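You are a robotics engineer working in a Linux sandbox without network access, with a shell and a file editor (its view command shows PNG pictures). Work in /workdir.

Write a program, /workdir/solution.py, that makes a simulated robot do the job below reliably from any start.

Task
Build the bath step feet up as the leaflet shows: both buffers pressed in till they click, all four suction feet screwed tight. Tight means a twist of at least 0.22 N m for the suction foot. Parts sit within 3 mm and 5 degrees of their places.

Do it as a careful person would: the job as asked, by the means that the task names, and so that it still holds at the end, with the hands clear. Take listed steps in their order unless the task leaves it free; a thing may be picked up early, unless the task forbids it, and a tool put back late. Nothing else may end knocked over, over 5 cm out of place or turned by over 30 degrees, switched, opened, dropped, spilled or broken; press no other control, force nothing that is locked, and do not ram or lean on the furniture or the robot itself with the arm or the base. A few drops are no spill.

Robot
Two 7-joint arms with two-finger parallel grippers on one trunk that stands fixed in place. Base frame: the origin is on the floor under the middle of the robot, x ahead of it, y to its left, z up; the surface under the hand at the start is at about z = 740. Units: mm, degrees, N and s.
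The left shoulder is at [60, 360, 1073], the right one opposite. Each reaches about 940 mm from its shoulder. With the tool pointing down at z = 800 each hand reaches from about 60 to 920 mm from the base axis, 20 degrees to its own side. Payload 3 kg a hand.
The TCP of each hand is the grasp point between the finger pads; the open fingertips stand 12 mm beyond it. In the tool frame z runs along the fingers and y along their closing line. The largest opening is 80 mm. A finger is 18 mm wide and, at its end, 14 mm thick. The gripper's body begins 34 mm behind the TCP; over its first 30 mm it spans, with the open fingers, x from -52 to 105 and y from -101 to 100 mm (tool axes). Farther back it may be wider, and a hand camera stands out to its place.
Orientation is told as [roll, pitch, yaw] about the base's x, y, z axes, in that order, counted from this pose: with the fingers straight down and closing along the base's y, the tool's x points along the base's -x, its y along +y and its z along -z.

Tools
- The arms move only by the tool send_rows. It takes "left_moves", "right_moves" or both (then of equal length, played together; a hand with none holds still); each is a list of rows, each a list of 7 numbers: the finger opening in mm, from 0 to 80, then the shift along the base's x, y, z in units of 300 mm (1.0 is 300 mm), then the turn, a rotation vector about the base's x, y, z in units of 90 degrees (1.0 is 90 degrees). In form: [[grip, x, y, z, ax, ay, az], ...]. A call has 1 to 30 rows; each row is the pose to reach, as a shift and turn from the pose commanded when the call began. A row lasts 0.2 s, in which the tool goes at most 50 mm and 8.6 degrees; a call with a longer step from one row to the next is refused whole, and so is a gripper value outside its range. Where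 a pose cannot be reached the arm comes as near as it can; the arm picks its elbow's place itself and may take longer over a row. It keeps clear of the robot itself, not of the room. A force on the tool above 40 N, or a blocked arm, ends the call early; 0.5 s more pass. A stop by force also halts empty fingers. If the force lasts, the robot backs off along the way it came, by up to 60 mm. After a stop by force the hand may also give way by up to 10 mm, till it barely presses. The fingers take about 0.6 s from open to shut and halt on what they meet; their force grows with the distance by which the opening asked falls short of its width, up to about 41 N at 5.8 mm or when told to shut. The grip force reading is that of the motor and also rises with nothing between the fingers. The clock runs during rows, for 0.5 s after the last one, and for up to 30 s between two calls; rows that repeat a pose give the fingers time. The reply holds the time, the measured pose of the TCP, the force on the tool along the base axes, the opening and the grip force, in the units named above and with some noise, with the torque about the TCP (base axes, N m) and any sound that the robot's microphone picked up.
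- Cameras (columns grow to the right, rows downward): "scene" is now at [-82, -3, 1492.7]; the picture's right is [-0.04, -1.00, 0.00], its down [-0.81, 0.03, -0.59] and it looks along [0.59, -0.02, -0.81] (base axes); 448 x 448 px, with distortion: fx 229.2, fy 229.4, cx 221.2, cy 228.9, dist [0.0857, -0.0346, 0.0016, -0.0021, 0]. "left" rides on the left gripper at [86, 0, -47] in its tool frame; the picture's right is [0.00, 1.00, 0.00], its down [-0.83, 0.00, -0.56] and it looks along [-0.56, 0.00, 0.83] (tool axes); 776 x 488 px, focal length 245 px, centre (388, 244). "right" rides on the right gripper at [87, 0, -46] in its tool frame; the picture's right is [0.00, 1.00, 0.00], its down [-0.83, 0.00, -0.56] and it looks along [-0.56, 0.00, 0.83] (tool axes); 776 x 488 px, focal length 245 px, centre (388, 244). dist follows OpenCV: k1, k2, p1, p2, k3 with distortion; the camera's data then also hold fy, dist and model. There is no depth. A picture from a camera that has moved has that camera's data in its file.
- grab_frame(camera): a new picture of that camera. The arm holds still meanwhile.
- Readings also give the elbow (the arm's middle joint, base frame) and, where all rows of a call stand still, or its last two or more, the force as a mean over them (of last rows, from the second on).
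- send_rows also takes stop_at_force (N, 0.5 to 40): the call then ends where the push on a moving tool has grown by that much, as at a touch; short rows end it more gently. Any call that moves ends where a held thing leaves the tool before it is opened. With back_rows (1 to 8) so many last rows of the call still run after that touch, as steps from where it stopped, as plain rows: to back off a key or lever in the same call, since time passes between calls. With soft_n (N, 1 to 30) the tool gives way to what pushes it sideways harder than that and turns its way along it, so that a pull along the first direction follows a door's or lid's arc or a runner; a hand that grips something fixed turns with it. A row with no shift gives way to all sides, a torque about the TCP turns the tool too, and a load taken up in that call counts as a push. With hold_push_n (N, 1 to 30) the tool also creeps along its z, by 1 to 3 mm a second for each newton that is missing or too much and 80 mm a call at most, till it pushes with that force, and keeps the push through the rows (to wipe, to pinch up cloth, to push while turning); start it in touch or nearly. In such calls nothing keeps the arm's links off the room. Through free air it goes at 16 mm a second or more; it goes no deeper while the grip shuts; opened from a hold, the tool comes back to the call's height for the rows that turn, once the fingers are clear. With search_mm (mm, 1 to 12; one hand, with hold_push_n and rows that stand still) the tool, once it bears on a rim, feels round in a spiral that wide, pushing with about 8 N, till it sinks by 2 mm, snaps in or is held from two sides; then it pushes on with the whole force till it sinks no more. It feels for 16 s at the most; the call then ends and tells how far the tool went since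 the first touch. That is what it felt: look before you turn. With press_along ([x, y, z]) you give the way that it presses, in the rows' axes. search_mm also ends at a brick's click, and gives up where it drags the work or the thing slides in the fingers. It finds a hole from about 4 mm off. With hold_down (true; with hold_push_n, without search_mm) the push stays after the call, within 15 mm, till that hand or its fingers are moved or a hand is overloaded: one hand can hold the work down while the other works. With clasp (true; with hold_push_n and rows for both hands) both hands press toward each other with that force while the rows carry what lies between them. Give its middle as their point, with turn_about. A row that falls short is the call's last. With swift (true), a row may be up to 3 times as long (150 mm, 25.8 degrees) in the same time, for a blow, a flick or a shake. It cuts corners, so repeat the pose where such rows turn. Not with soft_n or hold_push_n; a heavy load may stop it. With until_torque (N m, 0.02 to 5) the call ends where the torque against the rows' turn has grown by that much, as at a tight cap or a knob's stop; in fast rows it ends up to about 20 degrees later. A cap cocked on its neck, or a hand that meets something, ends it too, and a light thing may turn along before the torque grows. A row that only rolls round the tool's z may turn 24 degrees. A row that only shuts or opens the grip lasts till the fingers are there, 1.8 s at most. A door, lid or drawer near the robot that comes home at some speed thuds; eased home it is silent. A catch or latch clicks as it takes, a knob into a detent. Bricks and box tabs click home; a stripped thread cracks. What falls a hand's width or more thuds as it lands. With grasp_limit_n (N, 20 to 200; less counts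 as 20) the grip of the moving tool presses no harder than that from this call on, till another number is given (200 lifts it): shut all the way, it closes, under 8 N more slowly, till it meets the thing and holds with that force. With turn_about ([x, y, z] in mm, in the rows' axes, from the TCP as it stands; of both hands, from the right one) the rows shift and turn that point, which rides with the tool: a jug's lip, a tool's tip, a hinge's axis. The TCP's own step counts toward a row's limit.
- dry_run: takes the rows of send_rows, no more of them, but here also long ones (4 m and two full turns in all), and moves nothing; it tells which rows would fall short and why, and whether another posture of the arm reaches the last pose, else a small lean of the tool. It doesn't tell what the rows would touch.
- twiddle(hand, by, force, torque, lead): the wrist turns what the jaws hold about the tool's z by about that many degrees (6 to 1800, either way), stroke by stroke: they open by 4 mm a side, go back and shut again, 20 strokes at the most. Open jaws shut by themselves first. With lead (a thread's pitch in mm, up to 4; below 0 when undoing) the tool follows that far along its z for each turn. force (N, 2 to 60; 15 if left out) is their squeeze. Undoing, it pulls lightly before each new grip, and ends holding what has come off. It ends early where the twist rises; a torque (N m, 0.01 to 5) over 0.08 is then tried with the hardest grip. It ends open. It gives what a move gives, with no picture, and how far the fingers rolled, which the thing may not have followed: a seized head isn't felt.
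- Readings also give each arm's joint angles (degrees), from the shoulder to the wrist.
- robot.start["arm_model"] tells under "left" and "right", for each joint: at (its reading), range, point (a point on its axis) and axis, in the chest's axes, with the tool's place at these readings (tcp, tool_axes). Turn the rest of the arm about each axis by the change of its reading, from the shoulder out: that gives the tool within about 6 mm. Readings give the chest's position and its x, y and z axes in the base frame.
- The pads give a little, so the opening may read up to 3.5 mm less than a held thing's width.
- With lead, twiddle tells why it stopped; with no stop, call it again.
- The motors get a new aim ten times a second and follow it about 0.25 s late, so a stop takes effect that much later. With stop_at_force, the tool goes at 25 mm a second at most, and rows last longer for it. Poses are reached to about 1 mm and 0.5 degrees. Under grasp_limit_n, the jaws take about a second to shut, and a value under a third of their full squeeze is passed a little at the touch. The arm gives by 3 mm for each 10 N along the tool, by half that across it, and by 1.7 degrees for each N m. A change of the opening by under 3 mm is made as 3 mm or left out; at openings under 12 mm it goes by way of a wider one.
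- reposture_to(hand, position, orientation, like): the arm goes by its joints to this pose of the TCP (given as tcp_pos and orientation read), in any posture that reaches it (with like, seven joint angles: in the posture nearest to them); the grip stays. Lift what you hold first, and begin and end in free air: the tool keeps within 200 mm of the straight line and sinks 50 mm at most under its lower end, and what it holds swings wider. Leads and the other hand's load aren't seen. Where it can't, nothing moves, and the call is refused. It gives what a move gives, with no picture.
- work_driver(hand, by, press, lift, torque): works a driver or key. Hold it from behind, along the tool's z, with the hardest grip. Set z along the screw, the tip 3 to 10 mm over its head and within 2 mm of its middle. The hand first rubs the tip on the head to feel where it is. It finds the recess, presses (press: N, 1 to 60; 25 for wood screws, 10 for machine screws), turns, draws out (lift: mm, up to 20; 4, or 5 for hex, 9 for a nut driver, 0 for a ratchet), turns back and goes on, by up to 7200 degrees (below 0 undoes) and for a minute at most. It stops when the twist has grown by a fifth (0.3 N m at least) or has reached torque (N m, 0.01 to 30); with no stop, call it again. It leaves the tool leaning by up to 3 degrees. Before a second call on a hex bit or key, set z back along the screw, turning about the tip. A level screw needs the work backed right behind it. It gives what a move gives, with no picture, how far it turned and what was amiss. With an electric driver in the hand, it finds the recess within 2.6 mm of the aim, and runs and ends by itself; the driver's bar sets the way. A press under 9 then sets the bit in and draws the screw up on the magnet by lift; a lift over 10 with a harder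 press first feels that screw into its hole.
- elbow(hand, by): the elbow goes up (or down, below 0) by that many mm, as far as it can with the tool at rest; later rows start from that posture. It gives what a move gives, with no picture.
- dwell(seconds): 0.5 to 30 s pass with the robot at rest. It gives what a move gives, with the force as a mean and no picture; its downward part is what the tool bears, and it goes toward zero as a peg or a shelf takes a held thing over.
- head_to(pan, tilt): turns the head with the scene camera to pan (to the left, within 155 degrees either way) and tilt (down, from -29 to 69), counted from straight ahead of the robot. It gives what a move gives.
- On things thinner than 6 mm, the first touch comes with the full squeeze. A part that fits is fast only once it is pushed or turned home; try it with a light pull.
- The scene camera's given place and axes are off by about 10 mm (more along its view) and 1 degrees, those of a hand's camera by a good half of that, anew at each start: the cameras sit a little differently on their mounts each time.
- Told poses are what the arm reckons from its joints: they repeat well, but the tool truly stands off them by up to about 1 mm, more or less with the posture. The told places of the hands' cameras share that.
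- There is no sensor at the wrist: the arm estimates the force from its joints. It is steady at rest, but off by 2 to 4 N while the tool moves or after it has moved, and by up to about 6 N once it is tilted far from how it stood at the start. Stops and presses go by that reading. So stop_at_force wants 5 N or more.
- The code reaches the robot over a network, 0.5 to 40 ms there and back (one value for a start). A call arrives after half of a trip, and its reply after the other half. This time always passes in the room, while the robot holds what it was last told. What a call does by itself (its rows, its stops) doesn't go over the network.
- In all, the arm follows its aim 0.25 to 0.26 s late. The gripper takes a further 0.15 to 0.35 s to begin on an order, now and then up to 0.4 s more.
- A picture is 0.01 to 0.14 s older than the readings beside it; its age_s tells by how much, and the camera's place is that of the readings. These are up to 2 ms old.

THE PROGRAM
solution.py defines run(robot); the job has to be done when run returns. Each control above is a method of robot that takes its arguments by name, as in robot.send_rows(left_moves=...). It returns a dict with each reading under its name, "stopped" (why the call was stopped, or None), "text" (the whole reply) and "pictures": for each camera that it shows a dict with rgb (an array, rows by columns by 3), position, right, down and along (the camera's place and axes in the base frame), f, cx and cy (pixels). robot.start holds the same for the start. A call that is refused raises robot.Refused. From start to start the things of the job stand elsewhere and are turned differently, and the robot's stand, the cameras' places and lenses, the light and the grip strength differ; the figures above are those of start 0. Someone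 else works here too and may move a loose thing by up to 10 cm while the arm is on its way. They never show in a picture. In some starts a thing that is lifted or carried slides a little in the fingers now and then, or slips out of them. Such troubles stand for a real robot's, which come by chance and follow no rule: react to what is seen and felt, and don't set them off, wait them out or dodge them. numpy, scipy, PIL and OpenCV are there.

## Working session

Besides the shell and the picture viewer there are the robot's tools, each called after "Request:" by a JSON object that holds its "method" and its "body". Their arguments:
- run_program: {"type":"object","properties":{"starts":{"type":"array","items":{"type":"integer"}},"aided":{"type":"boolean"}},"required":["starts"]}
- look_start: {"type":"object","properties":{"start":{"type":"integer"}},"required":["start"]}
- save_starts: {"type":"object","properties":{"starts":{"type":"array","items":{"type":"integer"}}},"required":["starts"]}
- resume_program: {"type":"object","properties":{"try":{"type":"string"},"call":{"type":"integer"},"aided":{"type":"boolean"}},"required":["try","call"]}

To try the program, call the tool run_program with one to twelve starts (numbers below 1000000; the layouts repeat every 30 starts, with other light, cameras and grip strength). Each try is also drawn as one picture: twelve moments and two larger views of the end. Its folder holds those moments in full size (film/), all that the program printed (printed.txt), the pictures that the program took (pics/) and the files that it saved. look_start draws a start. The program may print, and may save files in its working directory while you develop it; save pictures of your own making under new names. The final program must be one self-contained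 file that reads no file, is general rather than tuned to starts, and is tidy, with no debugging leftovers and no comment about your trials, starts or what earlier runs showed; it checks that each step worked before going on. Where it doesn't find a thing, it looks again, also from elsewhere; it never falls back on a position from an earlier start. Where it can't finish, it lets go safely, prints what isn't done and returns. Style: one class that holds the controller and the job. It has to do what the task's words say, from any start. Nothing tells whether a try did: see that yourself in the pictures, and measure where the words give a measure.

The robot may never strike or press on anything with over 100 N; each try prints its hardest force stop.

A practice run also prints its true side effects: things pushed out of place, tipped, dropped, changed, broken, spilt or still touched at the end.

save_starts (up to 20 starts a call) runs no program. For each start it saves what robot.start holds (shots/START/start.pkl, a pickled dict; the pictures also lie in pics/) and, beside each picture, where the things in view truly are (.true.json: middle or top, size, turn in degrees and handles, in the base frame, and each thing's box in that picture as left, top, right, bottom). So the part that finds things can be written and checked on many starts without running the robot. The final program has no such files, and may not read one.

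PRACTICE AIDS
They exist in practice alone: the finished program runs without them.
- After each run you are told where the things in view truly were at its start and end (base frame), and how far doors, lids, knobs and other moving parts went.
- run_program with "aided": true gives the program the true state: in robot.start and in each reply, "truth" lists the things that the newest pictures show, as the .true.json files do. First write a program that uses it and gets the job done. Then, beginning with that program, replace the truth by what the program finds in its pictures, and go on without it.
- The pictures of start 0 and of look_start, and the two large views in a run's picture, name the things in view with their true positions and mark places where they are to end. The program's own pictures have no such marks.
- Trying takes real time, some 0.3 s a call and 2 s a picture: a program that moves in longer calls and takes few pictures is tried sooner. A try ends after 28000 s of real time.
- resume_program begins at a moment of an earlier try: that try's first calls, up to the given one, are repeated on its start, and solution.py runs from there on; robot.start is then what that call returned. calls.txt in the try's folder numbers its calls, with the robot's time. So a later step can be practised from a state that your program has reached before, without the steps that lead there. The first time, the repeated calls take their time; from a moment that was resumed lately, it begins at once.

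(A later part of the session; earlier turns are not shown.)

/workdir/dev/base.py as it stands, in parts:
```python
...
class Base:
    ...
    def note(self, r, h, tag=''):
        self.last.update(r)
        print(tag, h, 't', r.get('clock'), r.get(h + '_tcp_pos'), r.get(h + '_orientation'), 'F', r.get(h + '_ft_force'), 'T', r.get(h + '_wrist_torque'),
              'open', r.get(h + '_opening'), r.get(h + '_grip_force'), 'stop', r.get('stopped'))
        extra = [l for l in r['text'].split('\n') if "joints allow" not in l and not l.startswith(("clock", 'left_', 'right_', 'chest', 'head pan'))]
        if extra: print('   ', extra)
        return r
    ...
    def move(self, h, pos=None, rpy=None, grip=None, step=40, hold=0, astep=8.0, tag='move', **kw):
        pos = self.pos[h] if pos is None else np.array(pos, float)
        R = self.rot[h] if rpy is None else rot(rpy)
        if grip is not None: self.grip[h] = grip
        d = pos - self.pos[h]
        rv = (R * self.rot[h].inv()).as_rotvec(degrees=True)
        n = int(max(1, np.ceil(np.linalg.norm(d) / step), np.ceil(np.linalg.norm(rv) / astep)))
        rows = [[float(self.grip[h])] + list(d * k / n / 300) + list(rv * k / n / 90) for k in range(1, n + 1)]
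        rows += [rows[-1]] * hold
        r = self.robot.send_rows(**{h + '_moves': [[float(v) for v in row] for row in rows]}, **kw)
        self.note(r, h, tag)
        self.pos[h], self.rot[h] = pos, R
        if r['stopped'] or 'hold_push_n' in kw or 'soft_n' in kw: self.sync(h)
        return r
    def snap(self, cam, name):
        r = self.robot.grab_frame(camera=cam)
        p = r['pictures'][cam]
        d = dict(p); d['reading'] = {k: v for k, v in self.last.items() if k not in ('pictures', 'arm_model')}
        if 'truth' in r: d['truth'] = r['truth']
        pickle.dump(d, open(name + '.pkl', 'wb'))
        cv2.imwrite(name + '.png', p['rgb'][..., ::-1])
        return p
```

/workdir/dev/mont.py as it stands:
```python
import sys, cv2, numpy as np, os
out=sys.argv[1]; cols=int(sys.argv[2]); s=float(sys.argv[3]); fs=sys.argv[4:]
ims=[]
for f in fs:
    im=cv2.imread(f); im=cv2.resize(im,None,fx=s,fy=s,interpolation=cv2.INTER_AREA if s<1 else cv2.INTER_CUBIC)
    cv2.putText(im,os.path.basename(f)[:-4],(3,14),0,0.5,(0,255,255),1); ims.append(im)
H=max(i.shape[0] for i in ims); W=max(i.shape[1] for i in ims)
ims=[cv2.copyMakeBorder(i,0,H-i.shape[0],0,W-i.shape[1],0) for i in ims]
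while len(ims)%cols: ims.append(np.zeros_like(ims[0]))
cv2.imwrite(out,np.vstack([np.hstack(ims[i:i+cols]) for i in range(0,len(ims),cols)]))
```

```bash
cd /workdir; grep -v "^    \['stops so far[^,]*, the hardest at [0-9]* N'\]" runs/005_start0/printed.txt | cut -c1-330 | head -64;  d=runs/005_start0; python3 dev/mont.py pics/a.png 3 0.8 $d/b0_{open,held,over,in,done}.png $d/b1_done.png $d/t0_{open,held,over,in,done}.png $d/t1_open.png
```

```text
move left t 1.4 [559.6, 399.5, 1000.4] [-0.1, -0.1, 0.0] F [2.0, 0.3, 0.9] T [0.07, 0.11, -0.12] open 79.9 0.0 stop None
move right t 2.7 [669.4, -250.3, 920.0] [0.1, 0.0, 0.1] F [-0.6, -0.9, 0.1] T [0.06, -0.08, 0.02] open 48.0 0.0 stop None
move right t 4.1 [669.7, -250.2, 800.4] [0.0, -0.1, 0.1] F [-1.1, -1.3, -0.2] T [0.14, -0.1, 0.08] open 48.0 0.0 stop None
move right t 5.2 [670.2, -250.2, 774.5] [0.0, -0.1, 0.1] F [1.2, -0.7, 2.1] T [0.21, 0.1, 0.07] open 48.0 0.2 stop None
shut right t 6.7 [670.3, -250.2, 774.6] [0.0, -0.1, 0.1] F [0.9, -0.7, 2.0] T [0.21, 0.07, 0.07] open 28.8 40.6 stop None
move right t 8.2 [669.2, -250.2, 919.9] [0.1, -0.1, 0.1] F [0.4, 1.0, -0.4] T [0.04, 0.06, 0.08] open 28.8 40.8 stop None
move right t 10.2 [559.8, -0.4, 919.5] [0.0, -0.1, 0.0] F [-1.3, -0.3, -1.0] T [0.1, -0.14, 0.03] open 28.8 41.2 stop None
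move right t 12.0 [559.9, -0.2, 794.4] [0.1, -0.1, 0.1] F [0.2, 0.1, 0.2] T [-0.14, -0.04, 0.12] open 30.1 41.2 stop None
touch right t 14.3 [560.4, -0.5, 777.9] [0.1, -0.1, 0.1] F [1.0, -0.6, 1.0] T [0.02, 0.03, 0.24] open 30.2 40.6 stop stopped in row 9 (right hand): the force on the tool changed by as much as was asked; the commanded pose now lies on the row's line, as far along as the tool got
    ["stopped in row 9 (right hand): the force on the tool changed by as much as was asked; the commanded pose now lies on the row's line, as far along as the tool got"]
dwell right t 15.4 [560.4, -0.5, 778.0] [0.1, -0.1, 0.1] F [0.8, -0.9, 1.1] T [0.05, 0.03, 0.24] open 30.2 41.5 stop None
press right t 18.5 [560.5, -0.7, 776.6] [0.0, -0.2, 0.0] F [-7.3, -9.7, 26.7] T [-0.07, 0.15, 0.2] open 30.2 41.2 stop None
    ['heard: snap']
dwell right t 19.6 [560.5, -0.7, 776.6] [0.0, -0.3, 0.0] F [-7.3, -9.6, 27.0] T [-0.06, 0.16, 0.18] open 30.2 40.9 stop None
open right t 21.6 [560.3, -0.8, 776.5] [0.0, -0.1, 0.1] F [0.2, -0.2, 0.7] T [-0.04, 0.03, 0.17] open 48.2 0.1 stop None
move right t 22.8 [559.0, 0.6, 829.7] [0.0, -0.2, 0.1] F [-0.5, 0.0, -1.1] T [0.04, -0.13, -0.04] open 48.2 0.0 stop None
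move right t 24.0 [559.5, 0.2, 919.7] [0.1, -0.2, 0.1] F [-0.5, -1.0, -0.6] T [0.12, -0.13, 0.06] open 48.2 0.0 stop None
move right t 26.4 [669.3, -314.9, 920.4] [0.1, -0.1, 0.2] F [-0.7, 0.3, -0.3] T [-0.07, -0.02, 0.05] open 48.2 0.0 stop None
move right t 27.7 [669.2, -314.5, 799.7] [0.0, 0.1, 0.1] F [0.7, -0.6, 0.4] T [0.02, 0.06, 0.08] open 48.2 0.1 stop None
move right t 28.9 [669.7, -314.9, 774.3] [0.0, 0.0, 0.1] F [-0.8, -0.5, 1.0] T [0.03, -0.15, 0.27] open 48.2 0.0 stop None
shut right t 30.8 [669.7, -314.9, 774.3] [0.0, 0.0, 0.1] F [-0.9, -0.6, 0.7] T [-0.02, -0.15, 0.26] open 28.8 40.8 stop None
move right t 32.3 [669.4, -314.8, 919.9] [0.0, 0.1, 0.1] F [-0.2, -0.2, -0.7] T [-0.01, -0.03, -0.03] open 28.8 41.3 stop None
move right t 35.1 [559.5, -90.0, 920.0] [0.1, 0.1, 0.1] F [-0.2, -0.5, -0.1] T [0.08, -0.03, 0.02] open 28.8 41.0 stop None
move right t 37.6 [560.1, -90.5, 794.6] [0.0, 0.1, 0.1] F [0.2, 0.6, -0.5] T [-0.1, 0.07, 0.11] open 30.2 41.0 stop None
touch right t 39.4 [559.8, -90.1, 784.4] [0.0, 0.1, 0.1] F [-0.6, 0.1, 0.9] T [-0.05, -0.12, 0.08] open 30.2 40.4 stop stopped in row 6 (right hand): the force on the tool changed by as much as was asked; the commanded pose now lies on the row's line, as far along as the tool got
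    ["stopped in row 6 (right hand): the force on the tool changed by as much as was asked; the commanded pose now lies on the row's line, as far along as the tool got"]
dwell right t 40.4 [559.8, -90.0, 784.4] [0.0, 0.1, 0.1] F [-0.6, -0.2, 1.0] T [-0.04, -0.1, 0.08] open 30.2 40.8 stop None
press right t 45.3 [560.2, -90.4, 777.7] [0.0, 0.1, 0.1] F [0.8, -0.7, 2.2] T [0.02, -0.08, 0.07] open 30.2 41.1 stop stopped in row 20 (right hand): the force on the tool changed by as much as was asked; the commanded pose now lies on the row's line, as far along as the tool got
    ["stopped in row 20 (right hand): the force on the tool changed by as much as was asked; the commanded pose now lies on the row's line, as far along as the tool got"]
dwell right t 46.4 [560.4, -90.3, 777.6] [0.0, 0.0, 0.1] F [-0.3, -1.4, 5.4] T [0.01, -0.01, 0.12] open 30.2 40.6 stop None
open right t 48.0 [560.3, -90.3, 777.6] [0.0, 0.1, 0.1] F [0.7, -0.2, 0.4] T [0.02, -0.01, 0.13] open 48.2 0.1 stop None
move right t 49.2 [559.8, -89.6, 828.3] [0.0, 0.0, 0.1] F [-1.4, -0.3, -0.5] T [0.0, -0.19, -0.04] open 48.2 0.0 stop None
move right t 50.4 [558.7, -89.5, 918.6] [0.0, 0.1, 0.1] F [-0.3, 0.1, -0.3] T [-0.01, -0.04, -0.07] open 48.2 0.1 stop None
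move right t 53.5 [560.1, -418.4, 998.4] [0.0, 0.0, 0.1] F [-0.7, 0.3, -0.4] T [0.0, -0.16, 0.03] open 48.2 0.0 stop None
move left t 55.6 [479.5, 159.3, 940.2] [0.0, -0.1, 0.0] F [-0.6, 0.8, 1.4] T [0.04, -0.03, -0.05] open 46.1 0.0 stop None
move left t 57.0 [478.9, 159.6, 834.8] [-0.4, 0.2, -0.2] F [0.5, 1.1, -1.3] T [-0.02, 0.02, 0.06] open 46.1 0.0 stop stopped in row 4 (left hand): the force on the tool passed its limit at 96 N (the readings are from after the stop); the commanded pose is now the measured one
    ['stops so far: 1, the hardest at 96 N', 'stopped in row 4 (left hand): the force on the tool passed its limit at 96 N (the readings are from after the stop); the commanded pose is now the measured one']
move left t 58.2 [484.0, 156.1, 827.1] [-4.5, -2.2, -1.6] F [0.2, -1.8, 1.3] T [0.16, 0.12, 0.01] open 46.1 0.0 stop stopped in row 4 (left hand): the force on the tool passed its limit at 50 N (the readings are from after the stop); the commanded pose is now the measured one
    ['stops so far: 2, the hardest at 96 N', 'stopped in row 4 (left hand): the force on the tool passed its limit at 50 N (the readings are from after the stop); the commanded pose is now the measured one']
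shut left t 59.6 [484.1, 157.1, 827.7] [-4.1, -2.0, -1.3] F [-0.5, -0.6, 0.9] T [0.07, 0.03, -0.05] open 0.0 31.6 stop None
move left t 61.0 [479.4, 161.5, 940.0] [-4.0, -2.0, -1.3] F [-1.3, 0.4, 0.7] T [-0.04, -0.1, -0.07] open 0.0 31.4 stop None
move left t 63.4 [491.8, -158.6, 940.8] [-3.9, -1.9, -1.3] F [-0.3, 0.6, 0.4] T [0.05, 0.01, -0.07] open 0.0 32.4 stop None
move left t 64.5 [491.4, -159.2, 920.0] [-4.1, -2.0, -1.4] F [0.4, 0.7, 1.5] T [0.01, 0.12, 0.1] open 0.0 32.2 stop None
touch left t 66.6 [491.3, -158.5, 900.0] [-4.1, -2.0, -1.3] F [0.2, 0.9, 0.8] T [0.01, 0.08, 0.1] open 0.0 31.5 stop None
dwell left t 67.6 [491.3, -158.5, 900.2] [-4.1, -2.0, -1.3] F [0.2, 0.8, 0.8] T [0.03, 0.09, 0.1] open 0.0 31.8 stop None
down left t 69.5 [492.1, -158.6, 881.0] [-4.1, -2.0, -1.3] F [1.7, -0.5, 1.4] T [0.1, 0.22, 0.0] open 0.0 31.6 stop stopped in row 7 (left hand): the force on the tool changed by as much as was asked; the commanded pose now lies on the row's line, as far along as the tool got
    ['stops so far: 2, the hardest at 96 N', "stopped in row 7 (left hand): the force on the tool changed by as much as was asked; the commanded pose now lies on the row's line, as far along as the tool got"]
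dwell left t 70.5 [492.1, -158.6, 881.0] [-4.1, -2.0, -1.3] F [1.7, -0.7, 1.1] T [0.1, 0.22, 0.0] open 0.0 31.9 stop None
move left t 71.5 [492.0, -158.4, 883.6] [-4.1, -2.0, -1.3] F [2.2, 0.2, 0.2] T [-0.02, 0.26, -0.08] open 0.0 31.9 stop None
open left t 72.9 [492.0, -158.4, 883.7] [-4.1, -2.0, -1.3] F [2.2, 0.1, 0.2] T [0.0, 0.26, -0.08] open 45.6 0.1 stop None
move left t 74.0 [491.3, -160.4, 939.7] [-4.1, -2.0, -1.3] F [-0.7, 0.5, 0.8] T [-0.08, 0.02, 0.03] open 45.6 0.0 stop None
move left t 76.5 [549.7, 159.5, 939.6] [0.1, 0.1, -0.2] F [0.6, -0.6, 0.1] T [0.07, 0.09, 0.09] open 45.6 0.0 stop None
move left t 77.8 [549.0, 159.3, 829.4] [0.3, 0.2, -0.2] F [-1.2, 1.0, 1.0] T [-0.08, -0.07, 0.08] open 45.6 0.1 stop None
move left t 79.0 [550.0, 159.5, 799.5] [0.3, 0.1, -0.2] F [-0.8, 1.7, 0.8] T [-0.12, -0.01, 0.07] open 45.6 0.0 stop None
shut left t 80.6 [549.8, 159.5, 799.5] [0.3, 0.1, -0.2] F [-0.9, 1.6, 0.8] T [-0.11, -0.04, 0.06] open 0.0 32.2 stop None
move left t 82.2 [549.8, 160.0, 940.4] [0.3, 0.1, -0.2] F [0.5, 1.2, 0.0] T [-0.15, 0.06, -0.03] open 0.0 32.1 stop None
move left t 84.6 [628.1, -159.3, 939.5] [0.3, 0.2, -0.1] F [0.1, 0.3, 0.2] T [-0.01, 0.02, -0.05] open 0.0 31.6 stop None
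move left t 85.8 [627.8, -159.7, 919.8] [0.2, 0.1, -0.1] F [-0.1, 0.0, -1.2] T [0.01, 0.02, 0.03] open 0.0 32.3 stop None
touch left t 87.8 [628.0, -160.7, 899.9] [0.2, 0.1, -0.1] F [0.5, 0.2, -0.2] T [-0.04, 0.18, 0.07] open 0.0 31.0 stop None
dwell left t 88.8 [627.9, -160.6, 899.6] [0.2, 0.1, -0.1] F [0.5, 0.1, -0.3] T [-0.01, 0.17, 0.08] open 0.0 31.8 stop None
down left t 90.7 [628.1, -160.3, 880.7] [0.2, 0.1, -0.1] F [0.4, 0.3, 0.2] T [-0.07, -0.02, 0.0] open 0.0 31.9 stop stopped in row 6 (left hand): the force on the tool changed by as much as was asked; the commanded pose now lies on the row's line, as far along as the tool got
    ['stops so far: 2, the hardest at 96 N', "stopped in row 6 (left hand): the force on the tool changed by as much as was asked; the commanded pose now lies on the row's line, as far along as the tool got"]
dwell left t 91.7 [628.1, -160.2, 880.7] [0.1, 0.1, -0.1] F [0.0, 0.5, -0.3] T [-0.06, -0.01, 0.02] open 0.0 32.0 stop None
move left t 92.7 [627.8, -160.2, 883.4] [0.2, 0.1, -0.1] F [0.3, 1.3, -1.3] T [-0.18, -0.02, -0.04] open 0.0 31.7 stop None
```

View /workdir/pics/a.png

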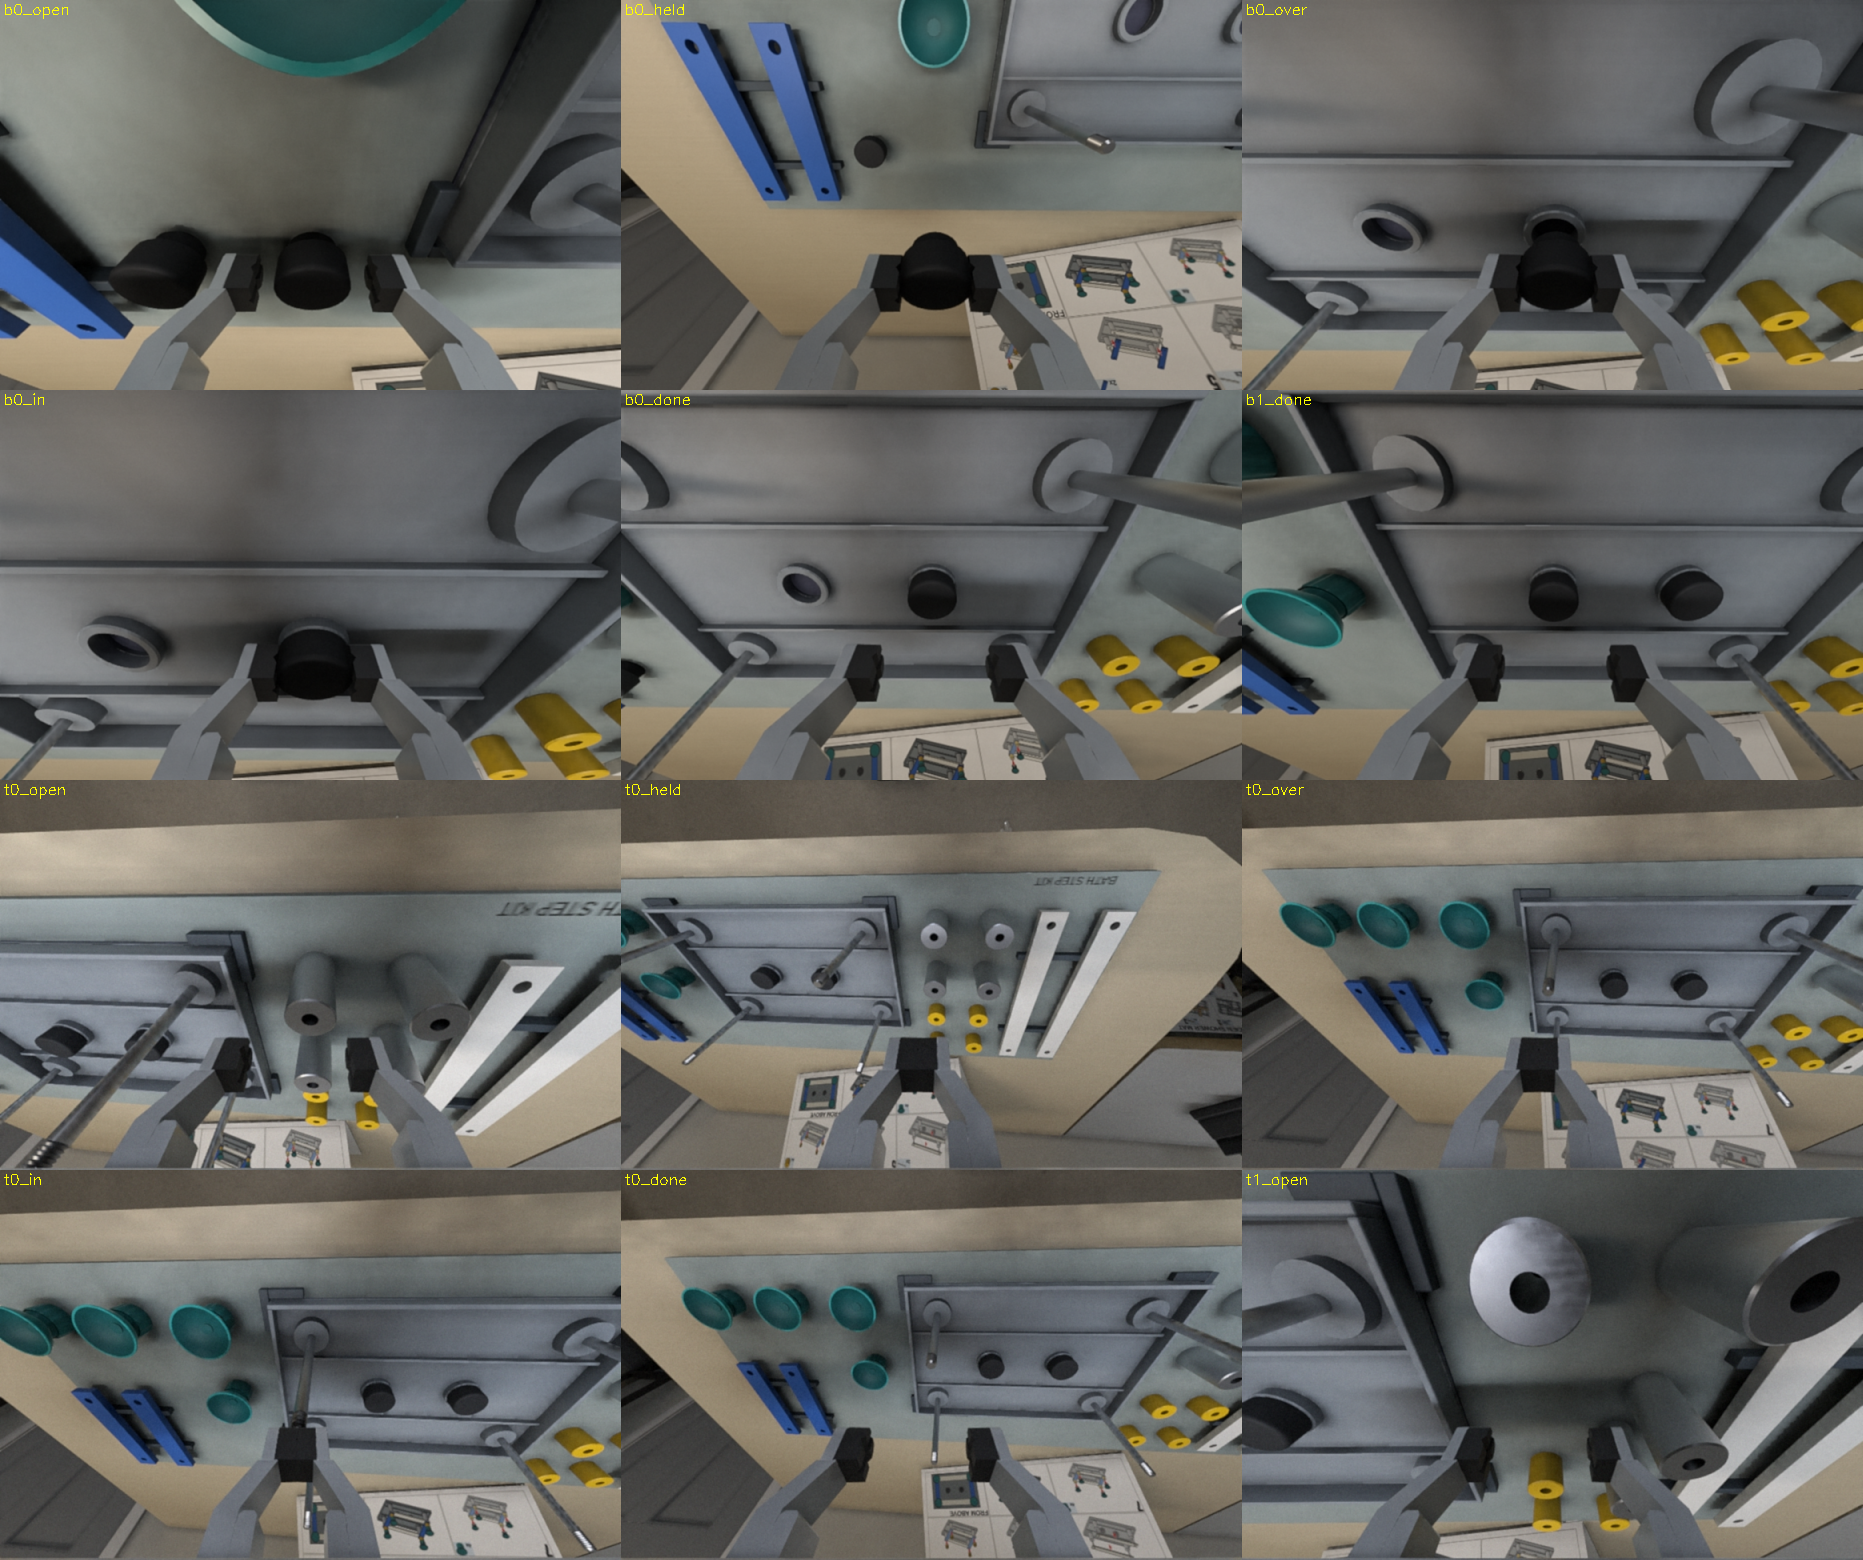

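```bash
cd /workdir; python3 - <<'EOF'
s=open('dev/base.py').read()
s=s.replace("'stop', r.get('stopped'))","'STOP' if r.get('stopped') else '')").replace('not l.startswith(("clock"','not l.startswith(("stops so far", "clock"')
s=s.replace("if extra: print('   ', extra)","if extra: print('   ', [e[:e.find('; the commanded')] if '; the commanded' in e else e for e in extra])")
s=s.replace("self.note(r, h, tag)","self.note(r, h, tag) if tag != 'move' or r['stopped'] or 'heard' in r['text'] else self.last.update(r)")
s=s.replace("        return p\n","        self.truth = r.get('truth')\n        return p\n")
open('dev/base.py','w').write(s)
EOF
cat dev/base.py > solution.py; cat >> solution.py <<'EOF'

def near(b, name, p):
    t = b.truth['things'] if isinstance(b.truth, dict) else b.truth
    c = [x for x in t if x['name'] == name]
    return min(c, key=lambda x: np.linalg.norm(np.array(x['centre'][:2]) - p[:2]))

def pick(b, h, name, p, z, yaw, grip, tag, up=940):
    b.move(h,[*p,up],[0,0,yaw],grip=grip)
    for i in range(3):
        b.move(h,[*p,max(z+45,840)],hold=1)
        b.snap(h,tag+'_hover')
        t=near(b,name,np.array(p)); q=t['centre'][:2]
        if np.linalg.norm(np.array(q)-p)<1: break
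        print('MOVED',t); p=q
        b.move(h,b.pos[h]*[1,1,0]+[0,0,up]); b.move(h,[*p,up])
    r=b.move(h,[*p,z],hold=1,step=5,stop_at_force=10)
    b.snap(h,tag+'_open')
    b.move(h,grip=0,hold=1,tag='shut')
    b.move(h,[*p,up],hold=1,tag='lift')
    b.snap(h,tag+'_held')

def run(robot):
    b = Base(robot)
    L,R='left','right'
    b.move(L, [600, 100, 1060], [0,0,0])
    b.move(R, [600, -180, 980], [0,-50,90],hold=1)
    b.snap(R,'hand0')
    b.move(L, [600, 100, 1060], [0,0,-90],hold=1)
    b.snap(R,'hand1')
    b.move(L, [600, 100, 1060], [0,0,-180],hold=1)
    b.snap(R,'hand2')
    b.move(L, [560, 400, 1000], [0,0,0])
    b.move(R, [600, -250, 980], [0,0,0],hold=1)
    for k,(p,s) in enumerate([((670,-250),(560,0)),((670,-315),(560,-90))]):
        b.move(R,[*p,920],[0,0,0],grip=48)
        b.move(R,[*p,800],hold=1)
        b.move(R,[*p,775],hold=1,step=15)
        b.move(R,grip=0,hold=1,tag='shut')
        b.move(R,[*p,920],hold=1)
        b.move(R,[*s,920])
        b.move(R,[*s,795],hold=2,tag='over')
        b.move(R,[*s,778],step=3,hold=2,tag='in')
        b.move(R,grip=48,tag='open')
        b.move(R,[*s,800],hold=1)
        b.snap(R,f'b{k}_loose')
        b.move(R,grip=0)
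        b.move(R,[*s,785],step=2,stop_at_force=6,tag='touch')
        z=b.pos[R][2]
        for d in (2,4,6,8,10,11):
            b.move(R,[*s,z-d],step=2,hold=2,tag='press%d'%d)
        b.move(R,[*s,800],hold=1,tag='up')
        b.move(R,[*s,785],step=2,stop_at_force=6,tag='touch')
        b.move(R,[*s,800],hold=1,grip=48)
        b.snap(R,f'b{k}_done')
        b.move(R,[*s,920])
    b.move(R,[560,-420,1000])
    rods=[(492,-160),(628,-160),(492,70),(628,70)]
    for k,(p,s) in enumerate(zip([(480,160),(550,160),(480,225),(550,225)],rods)):
        pick(b,L,'leg tube',p,802,-90,46,f't{k}',up=940)
        b.move(L,[*s,940],[0,0,-45])
        b.move(L,[*s,924],hold=2)
        b.snap(L,f't{k}_over')
        b.move(L,[*s,905],step=3,stop_at_force=10,tag='touch')
        if b.pos[L][2]>906: return
        b.move(L,[*s,814],step=5,stop_at_force=10,tag='down')
        b.snap(L,f't{k}_in')
        b.move(L,b.pos[L]+[0,0,2],hold=1,tag='off')
        b.move(L,grip=46,tag='open')
        b.move(L,[*s,940],hold=1)
        b.snap(L,f't{k}_done')
    for k,(p,s) in enumerate([((595,287),(628,-45)),((595,353),(492,-45))]):
        pick(b,L,'long brace',p,768,0,44,f'l{k}',up=920)
        b.move(L,[*s,920],[0,0,-90])
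        b.move(L,[*s,882],hold=2)
        b.snap(L,f'l{k}_over')
        b.move(L,[*s,862],step=3,stop_at_force=10,tag='touch')
        if b.pos[L][2]>863: return
        b.move(L,[*s,814],step=5,stop_at_force=10,tag='down')
        b.snap(L,f'l{k}_in')
        b.move(L,grip=44,tag='open')
        b.move(L,[*s,920],hold=1)
        b.snap(L,f'l{k}_done')
    b.move(L,[560,400,1000],[0,0,0])
    for k,(p,s) in enumerate([((650,-377),(560,70)),((650,-443),(560,-160))]):
        pick(b,R,'cross brace',p,772,0,44,f'c{k}',up=920)
        b.move(R,[*s,920],[0,0,0])
        b.move(R,[*s,886],hold=2)
        b.snap(R,f'c{k}_over')
        b.move(R,[*s,866],step=3,stop_at_force=10,tag='touch')
        if b.pos[R][2]>867: return
        b.move(R,[*s,825],step=5,stop_at_force=10,tag='down')
        b.snap(R,f'c{k}_in')
        b.move(R,grip=44,tag='open')
        b.move(R,[*s,920],hold=1)
        b.snap(R,f'c{k}_done')
    b.move(R,[560,-420,1000])
    for k,(p,s) in enumerate(zip([(630,160),(700,160),(630,225),(700,225)],rods)):
        pick(b,L,'spacer',p,772,-90,46,f's{k}',up=930)
        b.move(L,[*s,930],[0,0,-45])
        b.move(L,[*s,894],hold=2)
        b.snap(L,f's{k}_over')
        b.move(L,[*s,876],step=3,stop_at_force=10,tag='touch')
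        if b.pos[L][2]>877: return
        b.move(L,[*s,845],step=5,stop_at_force=10,tag='down')
        b.snap(L,f's{k}_in')
        b.move(L,grip=46,tag='open')
        b.move(L,[*s,930],hold=1)
        b.snap(L,f's{k}_done')
    b.move(L,[560,400,1000],[0,0,0])
EOF
```

```text
(no output)
```

Request:
{"method": "run_program", "body": {"starts": [1], "aided": true}}

```text
start 1: the program ran to its end; ended at 99 s after 70 calls; force stops 0; side effects: none; picture: runs/006_start1/film.png
truly, at the start (base frame, mm): leg tube middle [480.0, 160.0, 777.0], turned -90.0 degrees; spacer middle [630.0, 160.0, 764.0], turned -90.0 degrees; leg tube middle [480.0, 225.0, 777.0], turned -90.0 degrees; spacer middle [630.0, 225.0, 764.0], turned -90.0 degrees; leg tube middle [550.0, 160.0, 777.0], turned -90.0 degrees; spacer middle [700.0, 160.0, 764.0], turned -90.0 degrees; leg tube middle [550.0, 225.0, 777.0], turned -90.0 degrees; spacer middle [700.0, 225.0, 764.0], turned -90.0 degrees; long brace middle [595.0, 353.0, 766.0], turned 0.0 degrees; cross brace middle [650.0, -377.0, 766.0], turned 0.0 degrees; long brace middle [595.0, 287.0, 766.0], turned 0.0 degrees; cross brace middle [650.0, -443.0, 766.0], turned 0.0 degrees; suction foot middle [480.0, -250.0, 769.0], turned -90.0 degrees; suction foot middle [480.0, -335.0, 769.0], turned -90.0 degrees; suction foot middle [570.0, -250.0, 769.0], turned -90.0 degrees; suction foot middle [480.0, -420.0, 769.0], turned -90.0 degrees
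truly, at the end (base frame, mm): leg tube middle [492.0, -160.0, 888.0], turned -36.0 degrees; spacer middle [630.0, 160.0, 764.0], turned -90.0 degrees; leg tube middle [480.0, 225.0, 777.0], turned -90.0 degrees; spacer middle [630.0, 225.0, 764.0], turned -90.0 degrees; leg tube middle [550.0, 160.0, 777.0], turned -90.0 degrees; spacer middle [700.0, 160.0, 764.0], turned -90.0 degrees; leg tube middle [550.0, 225.0, 777.0], turned -90.0 degrees; spacer middle [700.0, 225.0, 764.0], turned -90.0 degrees; long brace middle [595.0, 353.0, 766.0], turned 0.0 degrees; cross brace middle [650.0, -377.0, 766.0], turned 0.0 degrees; long brace middle [595.0, 287.0, 766.0], turned 0.0 degrees; cross brace middle [650.0, -443.0, 766.0], turned 0.0 degrees; suction foot middle [480.0, -250.0, 769.0], turned -90.0 degrees; suction foot middle [480.0, -335.0, 769.0], turned -90.0 degrees; suction foot middle [570.0, -250.0, 769.0], turned -90.0 degrees; suction foot middle [480.0, -420.0, 769.0], turned -90.0 degrees
, 0.29] open 0.0 30.1 
    ['heard: snap']
up right t 45.3 [559.7, -0.1, 799.4] [0.0, 0.2, -0.2] F [0.3, 0.9, 1.2] T [-0.1, 0.07, 0.11] open 0.0 30.5 
touch right t 47.4 [560.0, -0.2, 790.6] [0.0, 0.1, -0.2] F [-1.4, 0.3, 0.3] T [-0.01, -0.19, 0.22] open 0.0 30.4 STOP
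    ['stopped in row 8 (right hand): the force on the tool changed by as much as was asked']
shut right t 56.1 [669.8, -315.1, 774.6] [0.1, -0.2, 0.3] F [-0.3, 0.6, 0.5] T [-0.06, -0.01, 0.24] open 29.0 39.0 
over right t 61.9 [559.7, -90.5, 794.8] [0.1, 0.1, 0.0] F [0.6, -0.9, 0.4] T [-0.01, 0.07, 0.1] open 30.0 38.8 
in right t 64.0 [559.4, -89.7, 778.0] [0.1, 0.1, 0.0] F [-1.3, -0.4, 0.5] T [0.23, -0.1, 0.35] open 30.4 38.9 
open right t 65.1 [559.4, -89.7, 778.0] [0.1, 0.1, 0.0] F [-1.2, -1.1, 0.5] T [0.19, -0.09, 0.34] open 48.2 0.0 
touch right t 69.1 [560.0, -89.6, 791.7] [0.1, 0.1, 0.0] F [-0.7, -1.1, 1.6] T [0.01, -0.07, 0.33] open 0.0 30.0 STOP
    ['stopped in row 7 (right hand): the force on the tool changed by as much as was asked']
press2 right t 70.4 [560.2, -89.9, 791.6] [0.2, 0.0, 0.0] F [-1.3, -0.4, 5.4] T [0.03, -0.04, 0.33] open 0.0 30.5 
press4 right t 71.6 [560.3, -89.6, 791.5] [0.1, 0.0, 0.0] F [-3.1, -1.8, 10.0] T [-0.05, 0.0, 0.33] open 0.0 30.4 
press6 right t 72.7 [560.4, -89.6, 791.4] [0.2, 0.0, 0.1] F [-4.3, -1.6, 14.2] T [-0.03, 0.04, 0.34] open 0.0 29.6 
press8 right t 73.8 [560.4, -89.6, 791.3] [0.2, 0.0, 0.1] F [-5.9, -2.5, 18.4] T [-0.03, 0.08, 0.33] open 0.0 30.1 
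press10 right t 74.9 [559.8, -89.9, 790.5] [0.1, 0.0, 0.0] F [-6.1, -3.0, 21.0] T [-0.07, 0.32, 0.21] open 0.0 30.2 
    ['heard: snap']
press11 right t 76.1 [559.9, -89.8, 790.4] [0.1, 0.0, 0.0] F [-6.8, -3.1, 22.6] T [0.01, 0.33, 0.21] open 0.0 30.4 
up right t 77.0 [559.8, -90.7, 799.4] [0.1, 0.1, 0.0] F [-0.1, -0.7, 0.7] T [0.23, 0.07, 0.08] open 0.0 29.9 
touch right t 79.0 [559.9, -90.7, 790.6] [0.1, 0.1, 0.0] F [-0.9, -1.9, 1.2] T [0.21, 0.01, 0.22] open 0.0 30.5 STOP
    ['stopped in row 7 (right hand): the force on the tool changed by as much as was asked']
shut left t 92.1 [479.5, 159.8, 801.9] [0.3, 0.1, -90.1] F [1.0, -0.2, 2.1] T [-0.02, 0.22, 0.03] open 27.1 38.6 
lift left t 93.7 [479.3, 160.1, 939.8] [0.3, 0.1, -90.1] F [1.0, -0.6, -1.4] T [0.06, 0.07, -0.02] open 27.1 38.9 
touch left t 99.1 [492.2, -160.6, 913.0] [0.3, 0.3, -45.2] F [0.8, -0.7, -1.3] T [0.02, 0.1, 0.12] open 26.7 38.4 STOP
    ['stopped in row 7 (left hand): the force on the tool changed by as much as was asked']
```

```bash
cd /workdir; head -16 runs/006_start1/printed.txt;  d=runs/006_start1; python3 dev/mont.py pics/a.png 3 0.8 $d/hand*.png $d/t0_{hover,open,held,over}.png $d/b0_loose.png $d/b0_done.png; python3 dev/mont.py pics/b.png 2 1 $d/film/{04,05,10,11}*.png
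```

```text
shut right t 25.2 [670.4, -250.0, 775.1] [-0.1, 0.2, -0.2] F [-0.8, 0.1, 0.2] T [-0.05, -0.08, 0.23] open 29.0 39.0 
over right t 30.4 [560.2, -0.3, 794.6] [0.3, 0.1, 0.2] F [0.1, -0.8, 0.2] T [-0.11, 0.07, 0.19] open 30.0 39.2 
in right t 32.5 [560.1, 0.3, 778.7] [0.3, 0.1, 0.2] F [0.3, 0.9, 0.2] T [0.09, 0.11, 0.1] open 30.4 38.7 
open right t 33.4 [560.2, -0.4, 777.7] [0.0, 0.1, -0.2] F [-0.1, 0.2, 0.7] T [-0.06, 0.02, 0.08] open 48.2 0.1 
touch right t 37.4 [560.4, 0.0, 791.6] [0.0, 0.1, -0.2] F [-0.2, -1.4, 1.0] T [0.18, 0.02, 0.19] open 0.0 30.0 STOP
    ['stopped in row 6 (right hand): the force on the tool changed by as much as was asked']
press2 right t 38.7 [560.2, 0.3, 791.6] [0.1, 0.0, -0.2] F [0.2, -1.8, 4.4] T [0.16, 0.02, 0.19] open 0.0 30.8 
press4 right t 39.8 [560.6, 0.4, 791.5] [0.0, 0.1, -0.2] F [-1.7, -3.4, 8.9] T [0.14, 0.08, 0.21] open 0.0 30.9 
press6 right t 41.0 [560.6, 0.3, 791.4] [0.1, 0.0, -0.2] F [-1.9, -3.1, 12.4] T [0.15, 0.06, 0.23] open 0.0 30.6 
press8 right t 42.1 [560.7, 0.4, 791.3] [0.1, 0.0, -0.2] F [-2.8, -4.0, 16.7] T [0.12, 0.14, 0.22] open 0.0 30.7 
press10 right t 43.2 [560.8, 0.4, 791.2] [0.1, 0.0, -0.2] F [-4.3, -4.9, 20.6] T [0.09, 0.17, 0.23] open 0.0 30.5 
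press11 right t 44.3 [560.1, 0.1, 790.6] [0.0, 0.0, -0.2] F [-6.4, -6.1, 21.6] T [0.12, 0.14, 0.29] open 0.0 30.1 
    ['heard: snap']
up right t 45.3 [559.7, -0.1, 799.4] [0.0, 0.2, -0.2] F [0.3, 0.9, 1.2] T [-0.1, 0.07, 0.11] open 0.0 30.5 
touch right t 47.4 [560.0, -0.2, 790.6] [0.0, 0.1, -0.2] F [-1.4, 0.3, 0.3] T [-0.01, -0.19, 0.22] open 0.0 30.4 STOP
    ['stopped in row 8 (right hand): the force on the tool changed by as much as was asked']
```

View /workdir/pics/a.png

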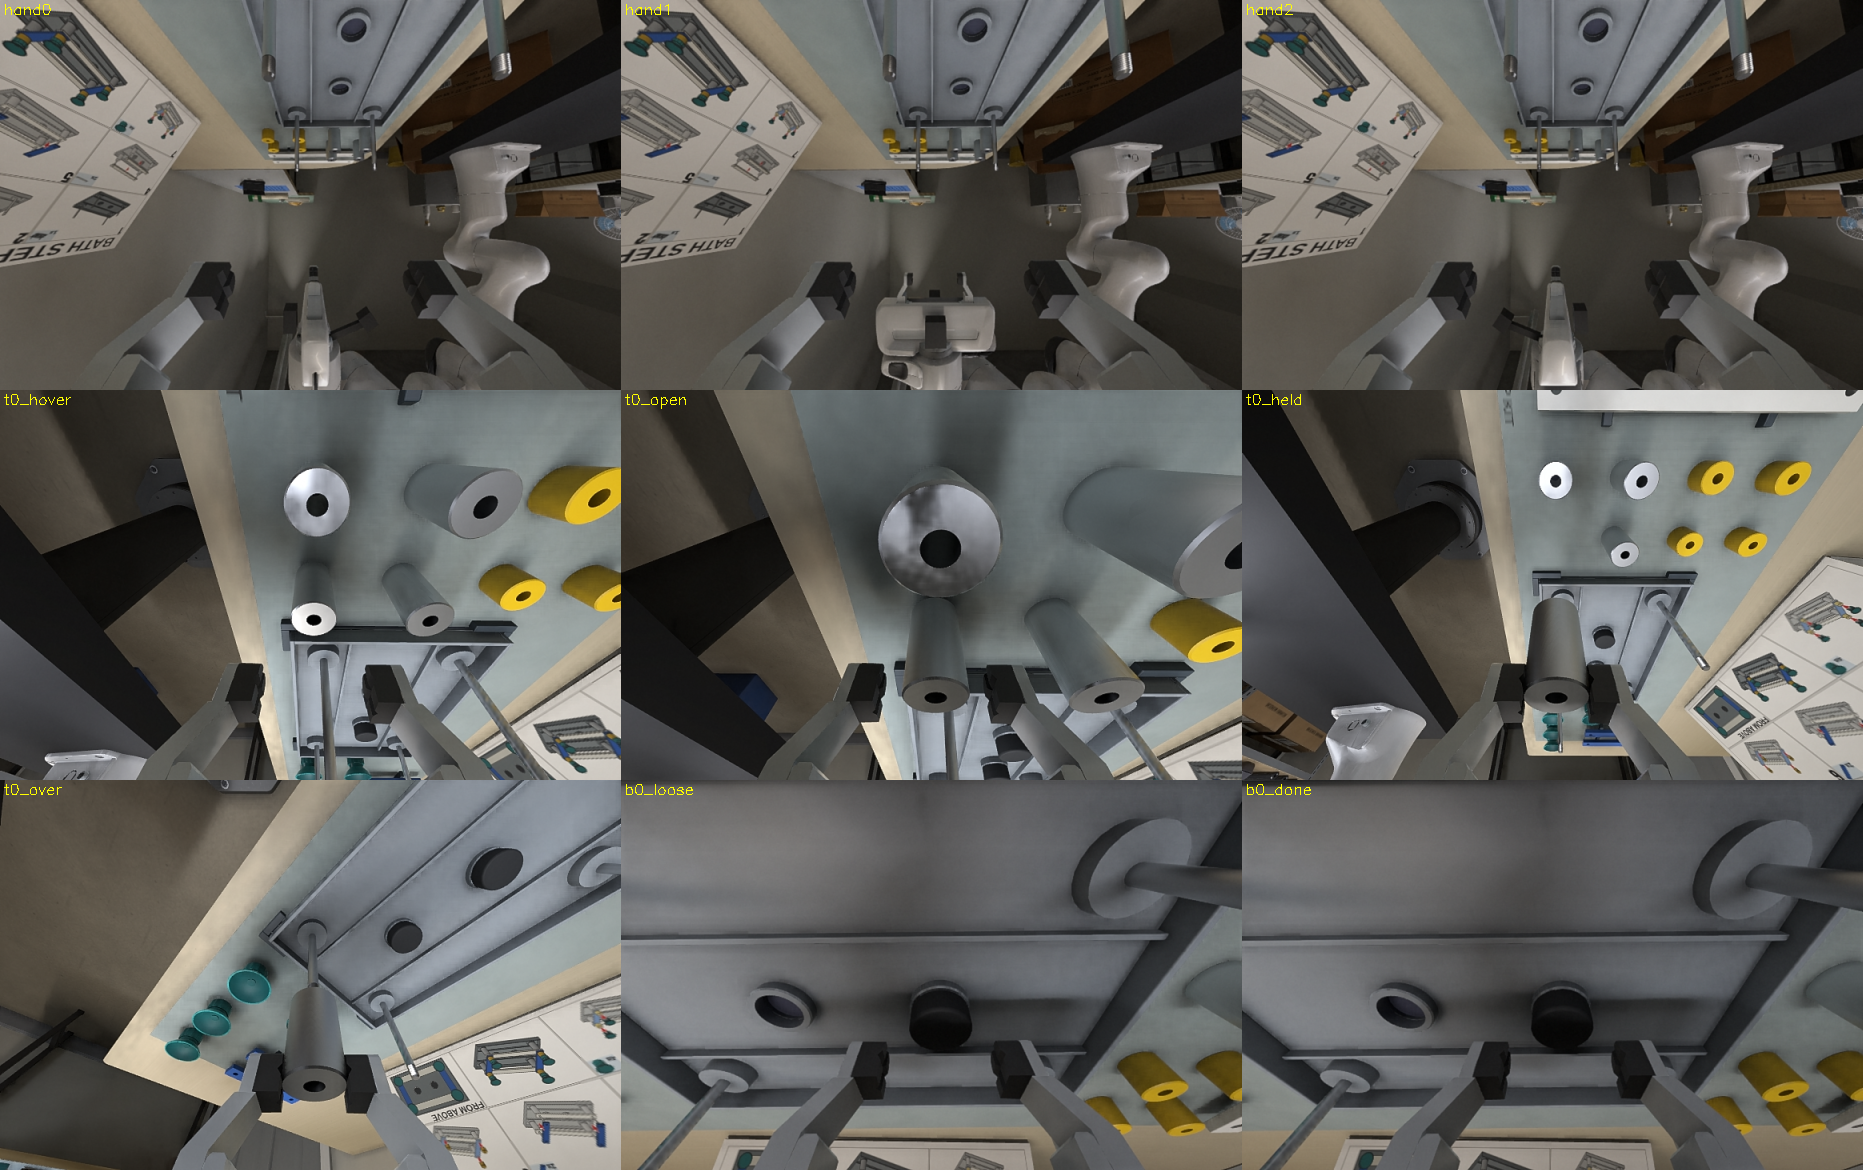

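```bash
cd /workdir; tail -5 runs/006_start1/calls.txt; cat dev/base.py > solution.py; cat >> solution.py <<'EOF'

def run(robot):
    robot.start.update(robot.dwell(seconds=0.5))
    b = Base(robot)
    L,R='left','right'
    s=(492,-160)
    b.move(L,[*s,924],[0,0,-45],hold=2,tag='over')
    for z in (920,918,917,916,915,914,913,912,911,910,908,906,904,900,896,890):
        b.move(L,[*s,z],step=2,hold=2,tag='z%d'%z)
        if b.last['left_ft_force'][2]>20: break
    b.snap(L,'t')
EOF
```

```text
66 93.7 s grab_frame
67 96.0 s send_rows
68 97.2 s send_rows
69 97.2 s grab_frame
70 99.1 s send_rows
```

Request:
{"method": "resume_program", "body": {"try": "runs/006_start1", "call": 68, "aided": true}}

```text
start 1: the program ran to its end; ended at 118 s after 19 calls; force stops 0; side effects: none; picture: runs/007_start1/film.png
truly, at the start (base frame, mm): leg tube middle [480.0, 160.0, 777.0], turned -90.0 degrees; spacer middle [630.0, 160.0, 764.0], turned -90.0 degrees; leg tube middle [480.0, 225.0, 777.0], turned -90.0 degrees; spacer middle [630.0, 225.0, 764.0], turned -90.0 degrees; leg tube middle [550.0, 160.0, 777.0], turned -90.0 degrees; spacer middle [700.0, 160.0, 764.0], turned -90.0 degrees; leg tube middle [550.0, 225.0, 777.0], turned -90.0 degrees; spacer middle [700.0, 225.0, 764.0], turned -90.0 degrees; long brace middle [595.0, 353.0, 766.0], turned 0.0 degrees; cross brace middle [650.0, -377.0, 766.0], turned 0.0 degrees; long brace middle [595.0, 287.0, 766.0], turned 0.0 degrees; cross brace middle [650.0, -443.0, 766.0], turned 0.0 degrees; suction foot middle [480.0, -250.0, 769.0], turned -90.0 degrees; suction foot middle [480.0, -335.0, 769.0], turned -90.0 degrees; suction foot middle [570.0, -250.0, 769.0],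 turned -90.0 degrees; suction foot middle [480.0, -420.0, 769.0], turned -90.0 degrees
truly, at the end (base frame, mm): leg tube middle [493.0, -160.0, 873.0], turned -34.0 degrees; spacer middle [630.0, 160.0, 764.0], turned -90.0 degrees; leg tube middle [480.0, 225.0, 777.0], turned -90.0 degrees; spacer middle [630.0, 225.0, 764.0], turned -90.0 degrees; leg tube middle [550.0, 160.0, 777.0], turned -90.0 degrees; spacer middle [700.0, 160.0, 764.0], turned -90.0 degrees; leg tube middle [550.0, 225.0, 777.0], turned -90.0 degrees; spacer middle [700.0, 225.0, 764.0], turned -90.0 degrees; long brace middle [595.0, 353.0, 766.0], turned 0.0 degrees; cross brace middle [650.0, -377.0, 766.0], turned 0.0 degrees; long brace middle [595.0, 287.0, 766.0], turned 0.0 degrees; cross brace middle [650.0, -443.0, 766.0], turned 0.0 degrees; suction foot middle [480.0, -250.0, 769.0], turned -90.0 degrees; suction foot middle [480.0, -335.0, 769.0], turned -90.0 degrees; suction foot middle [570.0, -250.0, 769.0], turned -90.0 degrees; suction foot middle [480.0, -420.0, 769.0], turned -90.0 degrees
over left t 99.3 [492.1, -160.2, 923.9] [-0.1, -0.1, -44.7] F [-0.4, 0.3, 0.7] T [-0.08, -0.03, 0.15] open 26.7 39.7 
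z920 left t 100.6 [491.8, -160.0, 919.9] [-0.1, -0.1, -44.7] F [-0.8, 0.5, -0.8] T [-0.13, -0.02, 0.09] open 26.7 38.9 
z918 left t 101.8 [491.7, -160.3, 917.8] [-0.1, -0.1, -44.7] F [-0.5, 1.2, -1.7] T [-0.19, -0.03, 0.11] open 26.7 39.1 
z917 left t 102.9 [492.1, -160.5, 917.3] [-0.1, -0.1, -44.7] F [-0.7, 0.3, -0.7] T [-0.11, -0.26, 0.1] open 26.7 38.9 
z916 left t 104.0 [492.2, -160.5, 917.2] [0.0, -0.1, -44.7] F [-0.7, 0.6, 1.3] T [-0.08, -0.23, 0.1] open 26.7 39.0 
z915 left t 105.1 [492.0, -160.4, 916.1] [0.0, -0.1, -44.7] F [-0.3, 0.7, 2.3] T [0.0, -0.1, 0.07] open 26.7 39.5 
z914 left t 106.2 [492.1, -160.4, 915.9] [0.0, -0.1, -44.7] F [-0.8, 0.8, 3.5] T [0.02, -0.1, 0.05] open 26.7 39.2 
z913 left t 107.4 [491.7, -160.3, 915.1] [0.0, -0.2, -44.7] F [1.0, 0.6, 4.5] T [0.01, -0.04, 0.12] open 26.7 38.9 
z912 left t 108.5 [491.9, -160.4, 914.8] [0.0, -0.1, -44.7] F [0.2, 1.6, 6.1] T [0.04, 0.14, 0.11] open 26.7 38.4 
z911 left t 109.6 [492.1, -160.4, 914.2] [0.0, -0.1, -44.7] F [0.1, 2.0, 7.7] T [0.02, 0.07, 0.02] open 26.7 39.1 
z910 left t 110.8 [491.9, -160.4, 914.1] [0.1, -0.2, -44.7] F [1.5, 1.7, 8.7] T [0.07, 0.06, 0.06] open 26.7 38.8 
z908 left t 111.9 [492.2, -160.7, 913.1] [0.1, -0.3, -44.7] F [0.8, 1.6, 10.3] T [0.15, 0.03, 0.08] open 26.7 39.0 
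z906 left t 113.0 [492.0, -160.6, 912.2] [0.1, -0.2, -44.7] F [0.4, 3.0, 13.1] T [0.09, -0.01, 0.01] open 26.7 39.2 
z904 left t 114.1 [492.4, -160.8, 911.3] [0.1, -0.3, -44.7] F [-0.1, 2.7, 14.0] T [0.03, -0.14, -0.09] open 26.7 39.2 
z900 left t 115.5 [492.8, -161.0, 907.5] [0.0, -0.4, -44.7] F [-0.8, 0.6, 15.8] T [-0.01, -0.18, 0.08] open 26.7 38.9 
z896 left t 116.8 [493.0, -161.1, 903.7] [0.0, -0.4, -44.7] F [-0.2, 1.4, 15.2] T [0.02, -0.19, 0.08] open 26.7 38.7 
z890 left t 118.3 [492.9, -160.9, 898.3] [0.0, -0.4, -44.7] F [-0.2, 1.3, 15.2] T [0.17, -0.08, 0.14] open 26.7 39.1
```

```bash
cd /workdir; cat dev/base.py > solution.py; cat >> solution.py <<'EOF'

def run(robot):
    robot.start.update(robot.dwell(seconds=0.5))
    b = Base(robot)
    L,R='left','right'
    s=(492,-160)
    b.grip[L]=0
    b.move(L,hold=2,tag='over')
    b.snap(L,'t0')
    b.move(L,grip=40,tag='open')
    b.snap(L,'t1')
    b.note(robot.dwell(seconds=1),L)
    b.snap(L,'t2')
    print(b.truth)
EOF
```

```text
(no output)
```

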